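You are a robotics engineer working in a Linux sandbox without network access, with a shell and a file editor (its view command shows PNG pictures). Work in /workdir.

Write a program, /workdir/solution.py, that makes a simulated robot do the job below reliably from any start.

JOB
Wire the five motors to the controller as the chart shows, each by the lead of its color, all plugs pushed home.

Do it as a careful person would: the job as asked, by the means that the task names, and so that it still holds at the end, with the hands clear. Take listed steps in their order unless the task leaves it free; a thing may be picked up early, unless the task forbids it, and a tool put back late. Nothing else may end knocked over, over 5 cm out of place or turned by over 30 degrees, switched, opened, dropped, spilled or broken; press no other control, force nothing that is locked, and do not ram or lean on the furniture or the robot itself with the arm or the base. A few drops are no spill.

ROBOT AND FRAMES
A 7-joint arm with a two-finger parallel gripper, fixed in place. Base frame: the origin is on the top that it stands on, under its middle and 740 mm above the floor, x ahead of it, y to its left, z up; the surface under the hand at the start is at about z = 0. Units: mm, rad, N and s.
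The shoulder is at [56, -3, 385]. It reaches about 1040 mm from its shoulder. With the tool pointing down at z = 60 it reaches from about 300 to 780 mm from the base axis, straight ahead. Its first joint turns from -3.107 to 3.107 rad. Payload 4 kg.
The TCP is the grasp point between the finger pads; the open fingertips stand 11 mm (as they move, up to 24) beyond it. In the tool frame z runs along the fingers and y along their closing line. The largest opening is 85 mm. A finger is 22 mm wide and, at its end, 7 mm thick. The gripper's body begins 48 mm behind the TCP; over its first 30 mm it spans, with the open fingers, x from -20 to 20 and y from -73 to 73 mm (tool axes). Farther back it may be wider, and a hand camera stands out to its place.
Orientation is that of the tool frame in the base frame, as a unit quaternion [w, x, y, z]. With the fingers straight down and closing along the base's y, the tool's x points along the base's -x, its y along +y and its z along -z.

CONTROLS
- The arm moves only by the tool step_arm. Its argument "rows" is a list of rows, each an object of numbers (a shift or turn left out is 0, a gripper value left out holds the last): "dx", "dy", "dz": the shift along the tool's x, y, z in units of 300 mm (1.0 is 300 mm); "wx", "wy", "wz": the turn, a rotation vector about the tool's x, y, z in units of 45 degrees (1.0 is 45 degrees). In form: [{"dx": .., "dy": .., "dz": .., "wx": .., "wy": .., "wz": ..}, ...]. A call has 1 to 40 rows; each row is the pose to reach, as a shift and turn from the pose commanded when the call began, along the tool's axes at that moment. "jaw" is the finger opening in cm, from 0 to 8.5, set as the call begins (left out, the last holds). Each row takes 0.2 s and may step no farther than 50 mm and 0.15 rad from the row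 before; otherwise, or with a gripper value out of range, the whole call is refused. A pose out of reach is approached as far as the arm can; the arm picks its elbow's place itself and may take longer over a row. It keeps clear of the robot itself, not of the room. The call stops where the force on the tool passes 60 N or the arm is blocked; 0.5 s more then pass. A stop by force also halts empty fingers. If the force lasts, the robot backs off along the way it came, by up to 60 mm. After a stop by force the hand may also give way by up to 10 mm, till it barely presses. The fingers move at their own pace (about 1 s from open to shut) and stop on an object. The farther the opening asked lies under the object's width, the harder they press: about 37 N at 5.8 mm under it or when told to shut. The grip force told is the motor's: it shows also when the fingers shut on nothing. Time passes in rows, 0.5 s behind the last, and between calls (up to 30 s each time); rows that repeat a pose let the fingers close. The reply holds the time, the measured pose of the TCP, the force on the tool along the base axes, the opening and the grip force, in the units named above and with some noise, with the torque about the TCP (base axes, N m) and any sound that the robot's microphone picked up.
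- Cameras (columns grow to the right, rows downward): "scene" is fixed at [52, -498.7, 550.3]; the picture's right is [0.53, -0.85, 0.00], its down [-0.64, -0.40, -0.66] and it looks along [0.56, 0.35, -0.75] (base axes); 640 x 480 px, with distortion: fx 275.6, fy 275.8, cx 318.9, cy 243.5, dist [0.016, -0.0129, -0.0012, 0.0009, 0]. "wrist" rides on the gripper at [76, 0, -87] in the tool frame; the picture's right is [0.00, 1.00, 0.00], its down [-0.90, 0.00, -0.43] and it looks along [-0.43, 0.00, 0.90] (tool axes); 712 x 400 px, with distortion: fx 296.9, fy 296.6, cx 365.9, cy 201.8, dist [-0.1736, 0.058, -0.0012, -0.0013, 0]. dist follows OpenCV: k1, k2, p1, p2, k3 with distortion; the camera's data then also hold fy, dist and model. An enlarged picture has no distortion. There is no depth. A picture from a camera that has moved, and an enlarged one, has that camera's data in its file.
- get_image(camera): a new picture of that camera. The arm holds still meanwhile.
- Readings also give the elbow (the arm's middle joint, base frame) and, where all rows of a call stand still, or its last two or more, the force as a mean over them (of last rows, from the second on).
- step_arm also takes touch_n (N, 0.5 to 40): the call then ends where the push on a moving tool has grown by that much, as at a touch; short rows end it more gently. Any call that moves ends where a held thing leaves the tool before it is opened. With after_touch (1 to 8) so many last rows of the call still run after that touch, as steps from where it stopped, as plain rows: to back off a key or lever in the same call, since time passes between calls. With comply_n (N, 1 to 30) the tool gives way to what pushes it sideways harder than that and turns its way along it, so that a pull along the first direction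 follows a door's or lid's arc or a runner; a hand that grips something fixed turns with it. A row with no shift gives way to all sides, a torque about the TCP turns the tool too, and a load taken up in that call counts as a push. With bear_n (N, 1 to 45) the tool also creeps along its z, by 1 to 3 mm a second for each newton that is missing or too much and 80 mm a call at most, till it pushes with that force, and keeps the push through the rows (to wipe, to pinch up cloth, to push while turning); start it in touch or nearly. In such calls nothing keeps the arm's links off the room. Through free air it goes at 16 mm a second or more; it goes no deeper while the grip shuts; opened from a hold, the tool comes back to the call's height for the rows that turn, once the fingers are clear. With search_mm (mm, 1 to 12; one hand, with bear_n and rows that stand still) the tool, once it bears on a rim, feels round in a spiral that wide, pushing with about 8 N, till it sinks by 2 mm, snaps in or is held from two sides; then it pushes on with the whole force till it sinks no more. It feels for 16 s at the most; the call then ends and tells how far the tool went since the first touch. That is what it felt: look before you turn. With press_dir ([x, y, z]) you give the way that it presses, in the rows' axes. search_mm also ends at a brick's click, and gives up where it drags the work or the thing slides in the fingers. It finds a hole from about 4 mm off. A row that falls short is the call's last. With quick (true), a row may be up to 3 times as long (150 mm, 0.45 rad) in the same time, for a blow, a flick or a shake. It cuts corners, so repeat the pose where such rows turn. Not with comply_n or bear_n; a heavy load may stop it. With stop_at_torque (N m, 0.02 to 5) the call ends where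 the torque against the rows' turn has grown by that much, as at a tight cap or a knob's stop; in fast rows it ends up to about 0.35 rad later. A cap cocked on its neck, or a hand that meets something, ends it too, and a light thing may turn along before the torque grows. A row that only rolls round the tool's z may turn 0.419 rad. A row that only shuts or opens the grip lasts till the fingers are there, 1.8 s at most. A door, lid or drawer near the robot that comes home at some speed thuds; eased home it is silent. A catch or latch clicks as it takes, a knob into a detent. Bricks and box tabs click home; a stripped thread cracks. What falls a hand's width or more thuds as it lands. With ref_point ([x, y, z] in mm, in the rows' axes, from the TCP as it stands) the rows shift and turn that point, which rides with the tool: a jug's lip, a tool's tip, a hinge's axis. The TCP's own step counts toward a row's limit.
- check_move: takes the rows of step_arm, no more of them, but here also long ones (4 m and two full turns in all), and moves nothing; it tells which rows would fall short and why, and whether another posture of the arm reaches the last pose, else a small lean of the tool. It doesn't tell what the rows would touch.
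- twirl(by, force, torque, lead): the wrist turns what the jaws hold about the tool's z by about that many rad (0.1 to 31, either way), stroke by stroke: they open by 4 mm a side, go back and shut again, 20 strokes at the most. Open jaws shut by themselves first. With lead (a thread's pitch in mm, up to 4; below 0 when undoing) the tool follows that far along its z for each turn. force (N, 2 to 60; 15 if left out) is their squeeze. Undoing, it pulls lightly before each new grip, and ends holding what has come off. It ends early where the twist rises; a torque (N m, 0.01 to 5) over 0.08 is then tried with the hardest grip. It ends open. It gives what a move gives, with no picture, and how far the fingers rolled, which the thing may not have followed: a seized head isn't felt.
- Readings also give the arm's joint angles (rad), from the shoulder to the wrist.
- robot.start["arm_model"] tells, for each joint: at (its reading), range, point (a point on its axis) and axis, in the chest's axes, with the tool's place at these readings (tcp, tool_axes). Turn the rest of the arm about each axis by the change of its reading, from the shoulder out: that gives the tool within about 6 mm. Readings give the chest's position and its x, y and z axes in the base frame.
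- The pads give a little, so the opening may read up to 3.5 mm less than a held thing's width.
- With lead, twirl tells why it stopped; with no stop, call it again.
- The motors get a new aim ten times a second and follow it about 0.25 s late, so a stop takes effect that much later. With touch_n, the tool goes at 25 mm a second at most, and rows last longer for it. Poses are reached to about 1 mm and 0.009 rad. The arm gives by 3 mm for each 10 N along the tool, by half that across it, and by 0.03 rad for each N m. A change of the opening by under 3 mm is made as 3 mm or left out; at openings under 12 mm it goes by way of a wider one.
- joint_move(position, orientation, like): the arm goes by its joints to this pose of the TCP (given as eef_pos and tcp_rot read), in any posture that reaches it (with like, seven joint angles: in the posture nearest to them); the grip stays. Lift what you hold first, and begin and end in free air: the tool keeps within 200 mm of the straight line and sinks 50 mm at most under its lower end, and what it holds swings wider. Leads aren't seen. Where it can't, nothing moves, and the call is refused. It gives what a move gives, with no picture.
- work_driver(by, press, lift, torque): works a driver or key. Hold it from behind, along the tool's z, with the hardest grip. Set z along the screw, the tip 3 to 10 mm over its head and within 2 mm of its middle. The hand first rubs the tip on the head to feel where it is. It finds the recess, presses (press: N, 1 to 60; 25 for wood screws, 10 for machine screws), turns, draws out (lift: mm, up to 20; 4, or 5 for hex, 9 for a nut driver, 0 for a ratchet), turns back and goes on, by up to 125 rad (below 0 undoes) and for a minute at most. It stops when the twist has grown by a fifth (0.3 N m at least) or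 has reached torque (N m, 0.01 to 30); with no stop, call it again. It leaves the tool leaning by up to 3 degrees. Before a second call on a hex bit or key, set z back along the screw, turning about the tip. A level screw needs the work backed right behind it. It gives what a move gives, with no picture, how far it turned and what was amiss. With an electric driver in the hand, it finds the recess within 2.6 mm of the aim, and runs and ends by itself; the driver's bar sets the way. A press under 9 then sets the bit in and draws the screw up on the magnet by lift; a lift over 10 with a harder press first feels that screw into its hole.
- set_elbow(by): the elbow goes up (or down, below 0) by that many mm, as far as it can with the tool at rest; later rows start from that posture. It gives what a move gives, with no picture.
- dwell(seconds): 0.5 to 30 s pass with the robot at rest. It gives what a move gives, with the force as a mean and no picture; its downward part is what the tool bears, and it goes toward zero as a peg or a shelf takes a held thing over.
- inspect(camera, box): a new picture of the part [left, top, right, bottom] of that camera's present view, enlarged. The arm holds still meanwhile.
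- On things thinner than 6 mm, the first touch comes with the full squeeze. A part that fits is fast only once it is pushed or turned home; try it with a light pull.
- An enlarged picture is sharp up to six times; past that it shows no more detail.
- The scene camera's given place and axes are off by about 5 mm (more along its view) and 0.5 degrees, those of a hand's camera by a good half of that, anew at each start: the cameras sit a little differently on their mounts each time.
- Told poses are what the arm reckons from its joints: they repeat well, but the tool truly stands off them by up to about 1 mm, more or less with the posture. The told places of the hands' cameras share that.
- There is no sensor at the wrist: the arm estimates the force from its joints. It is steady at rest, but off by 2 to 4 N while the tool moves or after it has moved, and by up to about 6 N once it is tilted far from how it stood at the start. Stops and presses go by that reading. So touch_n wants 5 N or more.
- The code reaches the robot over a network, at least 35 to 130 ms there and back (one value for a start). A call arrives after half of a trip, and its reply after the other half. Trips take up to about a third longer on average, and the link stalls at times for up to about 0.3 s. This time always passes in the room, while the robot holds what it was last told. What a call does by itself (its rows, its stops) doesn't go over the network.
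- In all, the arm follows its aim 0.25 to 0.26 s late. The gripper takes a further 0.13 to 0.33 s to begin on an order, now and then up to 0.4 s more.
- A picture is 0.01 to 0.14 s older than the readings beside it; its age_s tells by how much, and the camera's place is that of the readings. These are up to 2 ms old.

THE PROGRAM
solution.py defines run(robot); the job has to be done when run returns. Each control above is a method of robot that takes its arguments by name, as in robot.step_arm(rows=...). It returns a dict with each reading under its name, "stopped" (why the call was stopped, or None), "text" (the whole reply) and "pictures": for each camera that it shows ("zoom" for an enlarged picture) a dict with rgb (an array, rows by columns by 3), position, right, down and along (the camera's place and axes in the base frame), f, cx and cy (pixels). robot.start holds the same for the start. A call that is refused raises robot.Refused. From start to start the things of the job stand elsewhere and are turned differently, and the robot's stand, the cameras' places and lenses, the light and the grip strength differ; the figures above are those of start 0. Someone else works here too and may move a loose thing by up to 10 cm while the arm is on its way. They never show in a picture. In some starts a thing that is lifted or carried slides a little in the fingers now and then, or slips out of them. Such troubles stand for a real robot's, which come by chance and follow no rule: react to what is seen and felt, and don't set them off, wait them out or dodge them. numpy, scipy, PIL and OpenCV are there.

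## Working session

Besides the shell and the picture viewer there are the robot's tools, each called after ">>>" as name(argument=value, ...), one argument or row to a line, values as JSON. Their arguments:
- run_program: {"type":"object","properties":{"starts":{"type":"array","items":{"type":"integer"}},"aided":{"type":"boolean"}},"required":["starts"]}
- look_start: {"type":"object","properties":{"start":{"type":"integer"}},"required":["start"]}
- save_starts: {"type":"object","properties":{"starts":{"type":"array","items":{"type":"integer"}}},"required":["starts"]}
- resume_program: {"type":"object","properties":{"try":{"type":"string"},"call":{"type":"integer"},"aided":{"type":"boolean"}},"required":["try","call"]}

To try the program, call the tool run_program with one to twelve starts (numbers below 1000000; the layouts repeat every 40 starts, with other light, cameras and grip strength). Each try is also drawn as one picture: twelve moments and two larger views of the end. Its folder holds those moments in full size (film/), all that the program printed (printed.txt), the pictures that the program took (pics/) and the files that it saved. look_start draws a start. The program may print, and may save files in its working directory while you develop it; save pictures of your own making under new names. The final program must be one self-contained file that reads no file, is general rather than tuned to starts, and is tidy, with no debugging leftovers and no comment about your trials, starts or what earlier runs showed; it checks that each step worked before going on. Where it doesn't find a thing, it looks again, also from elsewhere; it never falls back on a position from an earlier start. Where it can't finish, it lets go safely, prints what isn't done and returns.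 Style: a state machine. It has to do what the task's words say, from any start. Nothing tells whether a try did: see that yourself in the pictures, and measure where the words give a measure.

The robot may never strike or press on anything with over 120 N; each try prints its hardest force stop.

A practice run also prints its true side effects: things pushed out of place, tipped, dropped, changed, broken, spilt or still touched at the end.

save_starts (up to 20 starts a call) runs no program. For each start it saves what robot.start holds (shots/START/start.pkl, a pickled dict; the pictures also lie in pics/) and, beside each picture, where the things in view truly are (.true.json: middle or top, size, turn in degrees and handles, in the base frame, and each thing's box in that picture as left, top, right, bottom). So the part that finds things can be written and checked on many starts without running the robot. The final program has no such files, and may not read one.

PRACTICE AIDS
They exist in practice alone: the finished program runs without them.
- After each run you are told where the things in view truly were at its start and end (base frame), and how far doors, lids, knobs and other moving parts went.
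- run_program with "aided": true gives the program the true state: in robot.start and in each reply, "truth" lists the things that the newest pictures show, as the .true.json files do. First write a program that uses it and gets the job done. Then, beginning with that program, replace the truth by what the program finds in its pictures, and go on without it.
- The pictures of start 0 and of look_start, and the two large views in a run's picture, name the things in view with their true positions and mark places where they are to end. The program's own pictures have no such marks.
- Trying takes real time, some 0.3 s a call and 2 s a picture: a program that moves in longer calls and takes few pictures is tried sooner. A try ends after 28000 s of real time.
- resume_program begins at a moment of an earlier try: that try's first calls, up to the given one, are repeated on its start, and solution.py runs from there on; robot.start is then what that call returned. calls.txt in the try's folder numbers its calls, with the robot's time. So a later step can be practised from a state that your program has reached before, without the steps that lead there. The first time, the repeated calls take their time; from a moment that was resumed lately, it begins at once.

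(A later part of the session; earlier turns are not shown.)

View /workdir/v/w.png

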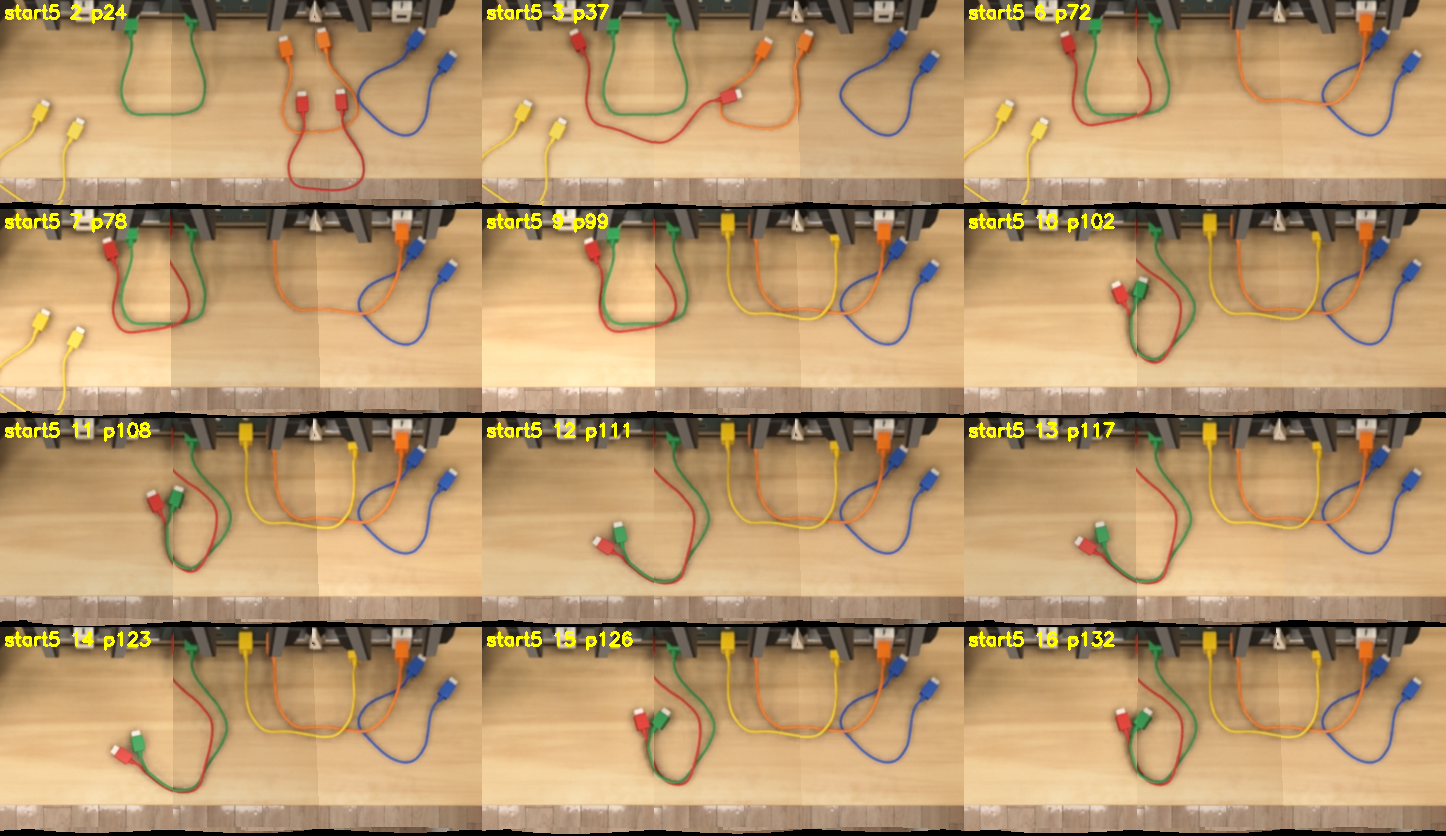

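```bash
cd /workdir; ls; wc -l src/*.py dev_job.py; cat build.sh
```

```text
ba0.py
base.py
build.sh
cam.py
chk.py
colstat.py
dev_common.py
dev_job.py
lg.py
montage.py
pics
pushes.py
rigfind.py
rigs.pkl
runs
shots
showlog.py
solution.py
src
start0
t_col.py
t_dims.py
t_edge.py
t_h2.py
t_held.py
t_lay.py
t_model.py
t_ped.py
t_plug.py
t_plug2.py
t_rig.py
t_top.py
t_u.py
v
vw.py
x1.py
x2.py
x3.py
x4.py
  138 src/a_geom.py
   40 src/b_colour.py
  137 src/c_rig.py
  178 src/d_plug.py
  135 src/e_arm.py
  333 src/f_plan.py
  314 src/h_job.py
   54 dev_job.py
 1329 total
cd /workdir; if [ "$1" = final ]; then cat src/[a-z]_*.py > solution.py; python chk.py -u; else cat src/[a-z]_*.py dev_job.py > solution.py; python chk.py; fi
```

```bash
cd /workdir; cat src/a_geom.py src/b_colour.py
```

```text
import functools
import itertools
from collections import Counter
from dataclasses import dataclass

import cv2
import numpy as np
from scipy.ndimage import gaussian_filter1d
from scipy.optimize import least_squares, linear_sum_assignment
from scipy.spatial.transform import Rotation

UP = np.array([0.0, 0.0, 1.0])


# ---------------------------------------------------------------- geometry

def turn(vector):
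    return Rotation.from_rotvec(np.array(vector, float)).as_matrix()


def turn_vector(matrix):
    return Rotation.from_matrix(matrix).as_rotvec()


def unit(vector):
    return vector / np.maximum(np.linalg.norm(vector, axis=-1, keepdims=True), 1e-9)


def level(heading):
    return np.array([np.cos(heading), np.sin(heading), 0.0])


def heading_of(vector):
    return np.arctan2(vector[1], vector[0])


def wrap(angle):
    return (angle + np.pi) % (2 * np.pi) - np.pi


def grid(*axes):
    return np.array(list(itertools.product(*axes)), float)


class Pose:
    """A frame: its origin p and its axes, the columns of R."""

    def __init__(self, p, R):
        self.p, self.R = np.array(p, float), np.array(R, float)

    def __matmul__(self, other):
        return Pose(self.p + self.R @ other.p, self.R @ other.R)

    def inverse(self):
        return Pose(-self.R.T @ self.p, self.R.T)

    def out(self, points):
        return np.asarray(points, float) @ self.R.T + self.p

    def into(self, points):
        return (np.asarray(points, float) - self.p) @ self.R

    def shifted(self, by):
        return Pose(self.p + by, self.R)

    def turned(self, vector, about):
        return Pose(about + turn(vector) @ (self.p - about), turn(vector) @ self.R)


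BASE = Pose(np.zeros(3), np.eye(3))


def hand_axes(heading, lean=0.0, roll=0.0):
    """Tool axes with the fingers down and the camera looking toward heading.

    lean tips the fingers toward heading, roll tips them to its left."""
    ahead = level(heading)
    left = np.cross(UP, ahead)
    return turn(ahead * roll) @ turn(-left * lean) @ np.column_stack([-ahead, left, -UP])


# ---------------------------------------------------------------- pictures

class View:
    """A picture with its camera's pose in a frame; error is the mount's shift and turn in camera axes."""

    def __init__(self, picture, error=np.zeros(6), frame=BASE):
        self.rgb = picture["rgb"]
        axes = Rotation.from_matrix(np.column_stack([picture[k] for k in ("right", "down", "along")]))
        self.told = frame.inverse() @ Pose(picture["position"], axes.as_matrix())
        self.focal = np.array([picture["f"], picture.get("fy", picture["f"])])
        self.centre = np.array([picture["cx"], picture["cy"]])
        self.dist = np.array(picture.get("dist", np.zeros(5)), float)
        self.size = np.array(self.rgb.shape[1::-1])
        self.maps = {}
        self.correct(error)

    def correct(self, error):
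        self.pose = self.told @ Pose(error[:3], turn(error[3:]))

    def project(self, points):
        local = self.pose.into(points)
        depth = np.maximum(local[..., 2], 1.0)
        x, y = local[..., 0] / depth, local[..., 1] / depth
        k1, k2, p1, p2, k3 = self.dist
        r2 = np.minimum(x * x + y * y, 4.0)
        k = 1 + r2 * (k1 + r2 * (k2 + r2 * k3))
        bent = np.stack([x * k + 2 * p1 * x * y + p2 * (r2 + 2 * x * x),
                         y * k + 2 * p2 * x * y + p1 * (r2 + 2 * y * y)], -1)
        return bent * self.focal + self.centre

    def rays(self, pixels):
        bent = (np.asarray(pixels, float).reshape(-1, 1, 2) - self.centre) / self.focal
        flat = cv2.undistortPointsIter(bent, np.eye(3), self.dist, None, None, (3, 40, 1e-9))[:, 0]
        return unit(np.c_[flat, np.ones(len(flat))] @ self.pose.R.T)

    def at_height(self, pixels, z):
        rays = self.rays(pixels)
        return self.pose.p + rays * (z - self.pose.p[2]) / np.minimum(rays[:, 2:], -1e-3)

    def scale(self, points):
        """Pixels per mm at these points."""
        return self.focal[0] / np.maximum(self.pose.into(points)[..., 2], 1.0)

    def inside(self, pixels, margin=2):
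        return ((pixels >= margin) & (pixels < self.size - margin)).all(-1)


def sample(image, pixels):
    """Values of an image at an array of (column, row) places."""
    flat = np.clip(pixels, -9, 9999).astype(np.float32).reshape(-1, 2)
    padded = np.resize(flat, (-(-len(flat) // 1024), 1024, 2))
    values = cv2.remap(image, padded[..., 0], padded[..., 1], cv2.INTER_LINEAR)
    return values.reshape((-1,) + image.shape[2:])[:len(flat)].reshape(pixels.shape[:-1] + image.shape[2:])


def ramp(value, low, high):
    return np.clip((value - low) / (high - low), 0, 1).astype(np.float32)


# ---------------------------------------------------------------- colours

WOOD = np.array([203.0, 168.0, 122.0])
# hue range in degrees, the saturation from which a pixel counts, and the strong and weak colour channel
LEAD_COLOURS = {"red": (-12, 14, 0.46, 0, 1), "orange": (16, 41, 0.58, 0, 2), "yellow": (41, 68, 0.68, 1, 2),
                "green": (100, 165, 0.33, 1, 0), "blue": (208, 240, 0.38, 2, 0)}


def colour_maps(view, gains):
    """Fill in how much each pixel looks like each lead, the controller, wood and white plastic."""
    smooth = cv2.GaussianBlur(view.rgb.astype(np.float32), (0, 0), 0.7)
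    balanced = smooth * gains.astype(np.float32) + 2
    hue, sat, value = cv2.split(cv2.cvtColor(balanced, cv2.COLOR_RGB2HSV))
    hue = np.where(hue > 300, hue - 360, hue)
    lit = ramp(value, 22, 45)
    strength = sat + 0.01 * np.clip(hue - 33, 0, 22) * (hue < 80) + 0.06 * ramp(value, 130, 250)
    for name, (low, high, least, _, _) in LEAD_COLOURS.items():
        view.maps[name] = (ramp(hue, low - 2, low + 2) * ramp(hue, high + 2, high - 2)
                           * ramp(strength, least - 0.05, least + 0.05) * lit)
    view.maps["lead"] = np.minimum(sum(view.maps[name] for name in LEAD_COLOURS), 1)
    view.maps["balanced"] = balanced
    r, g, b = cv2.split(np.log(balanced + 4))
    view.maps["teal"] = ramp((g + b) / 2 - r, 0.05, 0.2) * (np.abs(b - g - 0.06) < 0.22) * (value > 24)
    view.maps["wood"] = ramp(sat, 0.2, 0.3) * (np.abs(hue - 34) < 20) * ramp(value, 75, 115)
    view.maps["pale"] = ramp(sat, 0.38, 0.28) * ramp(value, 90, 165)
    view.maps["white"] = ramp(sat, 0.35, 0.22) * ramp(value, 60, 110)
    return view


def white_balance(view, points):
    """Channel gains that give the bare bench at these points its usual tint."""
    pixels = view.project(points)
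    colours = sample(view.rgb, pixels[view.inside(pixels)]).astype(float)
    colours = colours[(colours.max(1) < 250) & (colours.min(1) > 50)]
    if len(colours) < 20:
        return np.ones(3)
    gains = np.median(WOOD / colours * (colours[:, 1:2] / WOOD[1]), axis=0)
    return np.clip(gains, 0.8, 1.25)
```

```bash
cd /workdir; cat src/c_rig.py
```

```text
# ---------------------------------------------------------------- the rig
# Rig frame: x along the rail, y from the controller's face backward, z up from the bench.

SOCKET_HEIGHT = 34.0
SOCKET_HALF = np.array([6.85, 3.2])
SOCKETS = np.array([[x, 0.0, SOCKET_HEIGHT] for x in (-76, -38, 0, 38, 76)]
                   + [[x, -11.0, SOCKET_HEIGHT] for x in (-210, -145, 145, 210, 275)])
CONTROLLER_TOP = 67.0
MOTORS_X = SOCKETS[5:, 0]
BENCH_PATCH = grid(np.linspace(-220, 280, 40), np.linspace(-140, -40, 8), [0])
SURE_RIG = 3.0
# what is expected where: (colour map, weight, points)
RIG_LOOKS = [
    ("teal", 2.0, np.r_[grid(np.linspace(-92, 92, 9), [30, 52, 74], [CONTROLLER_TOP]),
                        grid([-93, -57, -19, 19, 57, 93], [5, 15], [CONTROLLER_TOP])]),
    ("teal", -1.0, np.r_[grid([-106, 106], [10, 40, 70], [CONTROLLER_TOP]),
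                         grid(np.linspace(-92, 92, 6), [88], [CONTROLLER_TOP])]),
    ("pale", 0.4, grid(SOCKETS[:5, 0], [13], [CONTROLLER_TOP])),
    ("pale", 1.0, np.r_[grid(MOTORS_X, [-6], [46]), grid(np.r_[MOTORS_X - 8, MOTORS_X + 8], [-11], [42])]),
    ("pale", -0.5, grid(np.r_[MOTORS_X - 19, MOTORS_X + 19], [-8], [40])),
    ("wood", -0.7, grid(np.r_[MOTORS_X - 13, MOTORS_X + 13], [10, 32], [60])),
    ("teal", -0.7, grid(np.r_[MOTORS_X - 13, MOTORS_X + 13], [10, 32], [60])),
    ("wood", 1.0, grid(np.linspace(-230, 290, 14), [-45, -70], [0]))]


def flat_pose(x, y, yaw, z=0.0):
    return Pose([x, y, z], turn(UP * yaw))


def placed(places, points):
    """The points of a flat-lying model at each of many (x, y, yaw)."""
    cos, sin = np.cos(places[:, 2:]), np.sin(places[:, 2:])
    x = places[:, :1] + cos * points[:, 0] - sin * points[:, 1]
    y = places[:, 1:2] + sin * points[:, 0] + cos * points[:, 1]
    return np.stack([x, y, np.broadcast_to(points[:, 2], x.shape)], -1)


def match(view, looks, places):
    return sum(weight * sample(view.maps[name], view.project(placed(places, points))).mean(1)
               for name, weight, points in looks)


def climb(view, looks, place, steps):
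    """Improve a match by searching ever finer grids of (mm, rad) steps."""
    offsets = grid(*[range(-3, 4)] * 3)
    for shift, angle in steps:
        places = place + offsets * [shift, shift, angle]
        scores = match(view, looks, places)
        place = places[scores.argmax()]
    return scores.max(), place


def find_rig(view):
    """Likely places of the rig as (score, pose), best first."""
    solid = cv2.blur(view.maps["teal"], (5, 5)) > 0.6
    pixels = np.argwhere(solid)[:, ::-1]
    if len(pixels) < 10:
        return []
    spots = view.at_height(pixels[::max(1, len(pixels) // 2000)], CONTROLLER_TOP)[:, :2]
    cells = np.unique(np.round(spots[np.linalg.norm(spots, axis=1) < 950] / 14), axis=0) * 14
    if not len(cells):
        return []
    yaws = np.radians(np.arange(0, 360, 6))
    places = np.array([[x + 40 * np.sin(a), y - 40 * np.cos(a), a]
                       for x, y in cells[::len(cells) // 600 + 1] for a in yaws])
    scores = match(view, RIG_LOOKS, places)
    found = []
    for _ in range(8):
        start = places[scores.argmax()]
        near = (np.linalg.norm(places[:, :2] - start[:2], axis=1) < 35) & (abs(wrap(places[:, 2] - start[2])) < 0.3)
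        scores[near] = -9
        score, place = climb(view, RIG_LOOKS, start, [(4, 0.02), (1.5, 0.007)])
        found.append((score, flat_pose(*place)))
    return sorted(found, key=lambda item: -item[0])


def find_socket(view, rig, socket, reach):
    """Pixel of the middle of a socket's dark mouth, looked for within reach mm, or None."""
    fine = 10
    half_w, half_h = np.round(SOCKET_HALF * fine).astype(int)
    pad = int(reach * fine) + 8
    xs, zs = np.meshgrid(np.arange(-half_w - pad, half_w + pad + 1), np.arange(-half_h - pad, half_h + pad + 1))
    pixels = view.project(rig.out(socket + np.stack([xs, 0 * xs, zs], -1) / fine))
    grey = cv2.GaussianBlur(sample(view.rgb.astype(np.float32).mean(2), pixels), (0, 0), 1.3)
    seen = cv2.erode(view.inside(pixels).astype(np.uint8), np.ones((9, 9)))

    def sides(image, slack):
        across = cv2.blur(cv2.Sobel(image, -1, 1, 0) * seen, (1, 2 * half_h - 11)) / 8
        upward = cv2.blur(cv2.Sobel(image, -1, 0, 1) * seen, (2 * half_w - 11, 1)) / 8
        return [np.roll(cv2.dilate(sign * slope, np.ones((slack, slack))), -sign * half, axis)
                for slope, half, axis in ((across, half_w, 1), (upward, half_h, 0)) for sign in (-1, 1)]

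    score = np.min(sides(np.log(grey + 10), 7), axis=0)[half_h + 8:-half_h - 8, half_w + 8:-half_w - 8]
    score = cv2.GaussianBlur(score, (0, 0), 1.5)
    if score.max() < 0.035:
        return None
    row, col = np.add(np.unravel_index(score.argmax(), score.shape), (half_h + 8, half_w + 8))
    left, right, bottom, top = sides(grey, 1)
    steps = np.arange(-6, 7)
    shifts = []
    for profile in (left[row, col + steps], right[row, col + steps], bottom[row + steps, col], top[row + steps, col]):
        peak = np.maximum(profile - 0.6 * profile.max(), 0) + 1e-9
        shifts.append(peak @ steps / peak.sum())
    offset = [xs[row, col] + np.mean(shifts[:2]), 0, zs[row, col] + np.mean(shifts[2:])]
    return view.project(rig.out(socket + np.array(offset) / fine))


def calibrate(views, rig):
    """Fit the rig's pose and the camera's mount error to the sockets in these views.

    Returns the rig, the error and how many sightings agree with them."""
    state = np.r_[rig.p[:2], heading_of(rig.R[:, 0]), 0.0, np.zeros(6)]

    def apply(state):
        for view in views:
            view.correct(state[4:])
        return flat_pose(*state[:4])

    def misfit(state):
        rig = apply(state)
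        misses = [(view.project(rig.out(socket)) - pixel) / scale for view, socket, pixel, scale in sightings]
        return np.r_[np.ravel(misses), state[3] / 4, state[4:7] / 25, state[7:] / 0.035]

    for reach, slack in ((11, 1.0), (3, 0.3)):
        rig = apply(state)
        sightings = [(view, socket, find_socket(view, rig, socket, reach), view.scale(rig.out(socket)))
                     for view in views for socket in SOCKETS if view.inside(view.project(rig.out(socket)), 20)]
        sightings = [item for item in sightings if item[2] is not None]
        if len(sightings) < 6:
            return rig, np.zeros(6), 0
        for loss in ("soft_l1", "cauchy"):
            state = least_squares(misfit, state, loss=loss, f_scale=slack,
                                  x_scale=[1, 1, 0.005, 1, 1, 1, 1, 0.005, 0.005, 0.005]).x
    misses = np.linalg.norm(misfit(state)[:-7].reshape(-1, 2), axis=1)
    return apply(state), state[4:], int((misses < 0.6).sum())
```

```bash
cd /workdir; cat src/d_plug.py src/e_arm.py
```

```text
# ---------------------------------------------------------------- plugs
# Plug frame: origin in the middle of the body, x toward the nose, y across its width.

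BODY_HALF = np.array([12.0, 9.0, 6.0])
NOSE_TIP = 20.2
# each part is a convex core and the radius by which it is rounded
PLUG_PARTS = {
    "body": (grid([-10.5, 10.5], [-7.35, 7.35], [-4.5, 4.5]), 1.5),
    "boot": (np.array([[x, r * np.cos(a), r * np.sin(a)] for x, r in ((-12, 3.7), (-21, 2.6))
                       for a in np.arange(16) * np.pi / 8]), 0.0),
    "nose": (np.r_[grid([12, 18.7], [-6.25, 6.25], [-2.6, 2.6]), grid([NOSE_TIP], [-5.05, 5.05], [-1.4, 1.4])], 0.0)}
# how far a plug's pose may differ from the guess: mm along and rad about its own axes
LYING = np.array([5.0, 5.0, 0.5, 0.06, 0.06, 0.3, 0.05])
HELD = np.array([1.5, 1.2, 0.6, 0.06, 0.03, 0.02, 0.5])
SLIPPED = np.array([4.0, 1.5, 4.0, 0.15, 0.3, 0.02, 0.5])
SEATED = np.array([4.0, 2.0, 0.2, 0.02, 0.02, 0.03, 0.05])


def hull_of(pixels):
    return cv2.convexHull(pixels.astype(np.float32), returnPoints=False)[:, 0]


def plug_outline(view, pose):
    """Points of the plug's visible outline in its own frame, their outward ways, and which are on the nose."""
    eye = pose.into(view.pose.p)
    scale = view.scale(pose.p)
    flat = {name: view.project(pose.out(core)) for name, (core, _) in PLUG_PARTS.items()}
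    hulls = {name: hull_of(pixels) for name, pixels in flat.items()}
    outline = []
    for name, (core, radius) in PLUG_PARTS.items():
        hiders = [other for other in PLUG_PARTS if other != name and (name, other, eye[0] < 12) != ("body", "nose", True)]
        for a, b in zip(core[hulls[name]], core[np.roll(hulls[name], -1)]):
            count = int(np.linalg.norm(b - a) / 1.2)
            way = unit(np.cross(b - a, a - eye))
            way *= np.sign(way @ (a - core.mean(0)))
            for part in (np.arange(count) + 0.5) / max(count, 1):
                point = a + part * (b - a) + radius * way
                pixel = tuple(view.project(pose.out(point)))
                if all(cv2.pointPolygonTest(flat[other][hulls[other]].astype(np.float32), pixel, True)
                       < -(PLUG_PARTS[other][1] + 0.6) * scale for other in hiders):
                    outline.append(np.r_[point, way, name == "nose"])
    outline = np.array(outline)
    return outline[:, :3], outline[:, 3:6], outline[:, 6] > 0


def find_edges(view, colour, pixels, normals, on_nose, reach):
    """Where the lead's colour or the white nose ends, within reach pixels along each normal, and how surely."""
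    strong, weak = LEAD_COLOURS[colour][3:]
    steps = np.arange(-reach - 4, reach + 4, 0.5)
    strips = sample(view.maps["balanced"], pixels[:, None] + steps[:, None] * normals[:, None])
    drops = gaussian_filter1d(-np.log(strips + 12), 1.5, axis=1, order=1) * 2
    slopes = np.where(on_nose[:, None], np.linalg.norm(drops, axis=2) / 2, drops[..., strong] - drops[..., weak])
    slopes = np.minimum(slopes, 0.1 + 0.1 * slopes) * np.exp(-0.5 * (steps / reach) ** 2)
    near = np.abs(steps - steps[slopes.argmax(1)][:, None]) < 3.1
    sharp = np.linalg.norm(gaussian_filter1d(strips, 1.2, axis=1, order=1), axis=2) * near
    caps = np.maximum(sharp - 0.6 * sharp.max(1, keepdims=True), 0) + 1e-12
    edges = pixels + normals * (caps @ steps / caps.sum(1))[:, None]
    return edges, ramp(slopes.max(1), 0.015, 0.05) * view.inside(edges, 4)


def fit_plug(view, colour, guess, spread):
    """Fit a plug's pose to the edges near a guess; returns it with the share of the outline that was found."""
    scale = view.scale(guess.p)
    noise = 0.07 + 0.25 / scale
    # the pose's change, the outline's swelling by blur, and that of the flanks, which fingers may shade
    change, spread = np.zeros(8), np.r_[spread[:6], 0.2 / scale, spread[6]]

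    def moved(change):
        return guess @ Pose(change[:3], turn(change[3:6]))

    def misses(change):
        gaps = ((view.project(moved(change).out(points)) - edges) * normals).sum(1) / scale
        return gaps + change[6] + change[7] * on_flank

    for reach in (2.5, 1.6, 1.0, 0.7, 0.7):
        pose = moved(change)
        points, ways, on_nose = plug_outline(view, pose)
        on_flank = (np.abs(ways[:, 1]) > 0.7) & (np.abs(points[:, 0]) < BODY_HALF[0])
        pixels = view.project(pose.out(points))
        normals = unit(view.project(pose.out(points + 0.1 * ways)) - pixels)
        edges, weights = find_edges(view, colour, pixels, normals, on_nose, max(reach * scale, 2.0))
        doubt = noise + spread[7] * on_flank
        for _ in range(4):
            miss = misses(change)
            trust = weights / doubt / np.sqrt(3 + 3 * (miss / (0.25 * (reach - 0.6) + doubt)) ** 2)
            slope = np.column_stack([(misses(change + step) - miss) / 1e-4 for step in np.eye(8) * 1e-4])
            change -= np.linalg.lstsq(np.r_[slope * trust[:, None], np.diag(1 / spread)],
                                      np.r_[miss * trust, change / spread], rcond=None)[0]
    found = weights * (np.abs(misses(change)) < 2 * noise + doubt)
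    return moved(change), float(np.average(found, weights=1 - 0.6 * on_flank - 0.3 * on_nose))


def plug_shadows(eye, pose, frame, half):
    """Masks of a plug's coloured parts and its nose, cast from the eye on a frame's plane at 1 mm a pixel."""
    eye = frame.into(eye)
    masks = {}
    for name, (core, radius) in PLUG_PARTS.items():
        points = frame.into(pose.out(core + 0.85 * radius * np.sign(core)))
        cast = (eye + (points - eye) * eye[2] / (eye[2] - points[:, 2:]))[:, :2] + half
        masks[name] = np.zeros((2 * half + 1,) * 2, np.uint8)
        cv2.fillConvexPoly(masks[name], np.round((cast[hull_of(cast)]) * 16).astype(np.int32), 1, shift=4)
    coloured = cv2.erode(masks["body"], np.ones((2, 2))) | masks["boot"]
    return coloured, masks["nose"] & ~coloured


def plane_map(view, image, frame, half):
    """An image of the view resampled on a frame's plane at 1 mm a pixel."""
    xs, ys = np.meshgrid(*[np.arange(-half, half + 1)] * 2)
    return sample(image, view.project(frame.out(np.stack([xs, ys, 0 * xs], -1))))


def match_plug(view, colour, frame, postures, reach):
    """The best of some poses, each shifted up to reach mm in a frame's plane, as (score, pose)."""
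    half = 30
    own, lead, white = (plane_map(view, view.maps[name], frame, half + reach) for name in (colour, "lead", "white"))
    best = (-np.inf, None)
    for posture in postures:
        coloured, nose = plug_shadows(view.pose.p, frame @ posture, frame, half)
        ring = cv2.dilate(coloured, np.ones((7, 7))) & ~coloured
        inner, ring, nose = (np.float32(mask / max(mask.sum(), 12)) for mask in (coloured, ring, nose))
        scores = sum(cv2.matchTemplate(image, weights, cv2.TM_CCORR) for image, weights in (
            (own, 0.6 * inner - 0.7 * ring - 0.1 * nose), (lead, 0.4 * inner), (white, 0.15 * nose)))
        row, column = np.unravel_index(scores.argmax(), scores.shape)
        if scores[row, column] > best[0]:
            best = (float(scores[row, column]), frame @ posture.shifted([column - reach, row - reach, 0]))
    return best


def lying_plug(view, colour, spot, headings, reach, on_edge=False):
    """A plug lying within reach mm of a spot, flat or on its edge, as (score, pose)."""
    frame = flat_pose(spot[0], spot[1], 0, BODY_HALF[1 if on_edge else 2])
    postures = [Pose(np.zeros(3), turn(UP * heading) @ turn([on_edge * np.pi / 2, 0, 0])) for heading in headings]
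    score, pose = match_plug(view, colour, frame, postures, reach)
    if score < 0.55:
        return 0.0, pose
    pose, found = fit_plug(view, colour, pose, LYING[[0, 2, 1, 3, 5, 4, 6]] if on_edge else LYING)
    return score * found, pose


def held_plug(view, colour, guess):
    """The pose of the plug between the fingers and the share of its outline found; it may have slid or tipped."""
    pose, found = fit_plug(view, colour, guess, HELD)
    if found < 0.68:
        for pitch in (0, -0.2, 0.2):
            _, start = match_plug(view, colour, guess, [Pose(np.zeros(3), turn([0, pitch, 0]))], 12)
            other, share = fit_plug(view, colour, start, SLIPPED)
            if share > found + 0.08:
                pose, found = other, share
    return pose, found


def between_pads(grip, rolled):
    """A pose in the tool frame as the closing pads leave it: centred, and square to them unless held by its edges."""
    along = unit(grip.R[:, 0] * [1, 0, 1])
    across = grip.R[:, 1] if rolled else np.round(grip.R[:, 1] * [0, 1, 0])
    if not across.any():
        across = np.cross(np.round(grip.R[:, 2] * [0, 1, 0]), along)
    upward = unit(np.cross(along, across))
    return Pose(grip.p * [1, 0, 1], np.column_stack([along, np.cross(upward, along), upward]))


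def plug_spots(view, colour):
    """Places on the bench, seen from well above, where the colour covers a patch too wide for a cord."""
    rows, columns = np.nonzero(cv2.erode(view.maps[colour], np.ones((4, 4))) > 0.5)
    if not len(rows):
        return []
    pixels = np.c_[columns, rows][::len(rows) // 2500 + 1]
    spots = view.at_height(pixels, BODY_HALF[2])
    disc = np.array([[x, y, 0] for x, y in grid(*[range(-9, 10, 3)] * 2) if np.hypot(x, y) < 10])
    cover = sample(view.maps[colour], view.project(spots[:, None] + disc)).mean(1) * (-view.rays(pixels)[:, 2] > 0.65)
    found = []
    while cover.max() > 0.5:
        near = np.linalg.norm(spots - spots[cover.argmax()], axis=1)
        found.append(spots[(near < 14) & (cover > 0.8 * cover.max())].mean(0))
        cover[(near < 8) | (np.linalg.norm(spots - found[-1], axis=1) < 17)] = 0
    return found


# ---------------------------------------------------------------- the arm

WRIST_TO_TCP = 309.5
SHORTEST_REACH, LONGEST_REACH = 252.0, 728.0
LARGEST_TWIST = 2.9


class Arm:
    """Moves the tool and takes pictures; all poses are in self.frame."""

    def __init__(self, robot):
        self.robot = robot
        self.reading = robot.start
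        self.frame = BASE
        joints = np.add(robot.start["chest position"], robot.start["arm_model"]["point"])
        self.shoulder_in_base = np.r_[joints[0, :2], joints[1, 2]]
        self.camera_error = np.zeros(6)
        self.gains = np.ones(3)
        self.wide = View(robot.start["pictures"]["wrist"])
        self.mount = self.pose.inverse() @ self.wide.told

    @property
    def pose(self):
        w, x, y, z = self.reading["tcp_rot"]
        return self.frame.inverse() @ Pose(self.reading["eef_pos"], Rotation.from_quat([x, y, z, w]).as_matrix())

    @property
    def shoulder(self):
        return self.frame.into(self.shoulder_in_base)

    @property
    def force(self):
        return np.array(self.reading["ft_force"]) @ self.frame.R

    @property
    def opening(self):
        return self.reading["grip_width"]

    def reach(self, pose):
        return np.linalg.norm(pose.p - WRIST_TO_TCP * pose.R[:, 2] - self.shoulder)

    def can_reach(self, pose, margin=0.0):
        return SHORTEST_REACH + margin <= self.reach(pose) <= LONGEST_REACH - margin

    def split(self, pose):
        """The tool's heading, and the tilt that is left when that is taken out."""
        axis = np.cross(-UP, pose.R[:, 2])
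        tilt = unit(axis) * np.arctan2(np.linalg.norm(axis), -pose.R[2, 2])
        return heading_of(-(turn(-tilt) @ pose.R)[:, 0]), tilt

    def bearing(self, pose):
        return heading_of(pose.p - WRIST_TO_TCP * pose.R[:, 2] - self.shoulder)

    def twist(self, pose):
        """About the last joint's angle in this pose, with the elbow up."""
        return wrap(self.split(pose)[0] - self.bearing(pose) - np.pi)

    def path(self, poses, pace):
        """Small steps through the poses, turning the way that the last joint allows."""
        here = self.pose
        twist = self.reading["joint angles"][6]
        twist += wrap(self.twist(here) - twist)
        steps = []
        for goal in poses:
            (heading, tilt), (goal_heading, goal_tilt) = self.split(here), self.split(goal)
            swing = wrap(goal_heading - heading)
            change = swing - wrap(self.bearing(goal) - self.bearing(here))
            if abs(twist + change) > np.pi and abs(twist + change) > abs(twist) + 0.05:
                extra = -2 * np.pi * np.sign(twist + change)
                swing, change = swing + extra, change + extra
            twist += change
            angle = abs(swing) + np.linalg.norm(goal_tilt - tilt)
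            count = int(np.ceil(max(np.linalg.norm(goal.p - here.p) / pace, angle / min(0.14, pace / 180), 1e-3)))
            for part in np.arange(1, count + 1) / count:
                steps.append(Pose(here.p + part * (goal.p - here.p),
                                  turn(tilt + part * (goal_tilt - tilt)) @ hand_axes(heading + part * swing)))
            here = goal
        return steps

    def run_rows(self, steps, base, **options):
        rows = []
        for step in steps:
            local = base.inverse() @ step
            values = np.r_[local.p / 300, turn_vector(local.R) / (np.pi / 4)]
            rows.append(dict(zip(("dx", "dy", "dz", "wx", "wy", "wz"), map(float, values))))
        self.reading = self.robot.step_arm(rows=rows, **options)
        return self.reading["stopped"] is None

    def move(self, *poses, pace=40.0, rest=0, **options):
        """Go through the poses at pace mm a row; False if the arm was stopped."""
        steps = self.path(poses, pace)
        steps += steps[-1:] * rest
        base = self.pose
        while steps:
            count = 1
            while count < min(len(steps), 40) and np.linalg.norm(turn_vector(base.R.T @ steps[count].R)) < 2.9:
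                count += 1
            if not self.run_rows(steps[:count], base, **options):
                return False
            base, steps = steps[count - 1], steps[count:]
        return True

    def is_at(self, pose):
        return np.linalg.norm(self.pose.p - pose.p) < 4 and np.linalg.norm(turn_vector(self.pose.R.T @ pose.R)) < 0.05

    def relax(self, way):
        """Ease off until the tool no longer pushes this way."""
        for _ in range(4):
            push = -self.force @ way
            if push < 5:
                break
            self.run_rows([self.pose.shifted(-0.55 * push * way)] * 2, self.pose)

    def grip(self, opening):
        self.reading = self.robot.step_arm(rows=[{}], jaw=opening / 10)

    def camera_view(self, pose):
        """The hand camera's view as it would be with the tool in this pose."""
        self.wide.told = pose @ self.mount
        self.wide.correct(self.camera_error)
        return self.wide

    def look(self, target=None, zoom=1.0):
        """A picture from the hand, enlarged around a point if one is given."""
        if target is None:
            picture = self.robot.get_image(camera="wrist")["pictures"]["wrist"]
        else:
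            wide = self.camera_view(self.pose)
            half = wide.size / 2 / zoom
            middle = np.clip(wide.project(target), half, wide.size - half)
            box = [int(v) for v in np.r_[middle - half, middle + half]]
            picture = self.robot.inspect(camera="wrist", box=box)["pictures"]["zoom"]
        return colour_maps(View(picture, self.camera_error, self.frame), self.gains)
```

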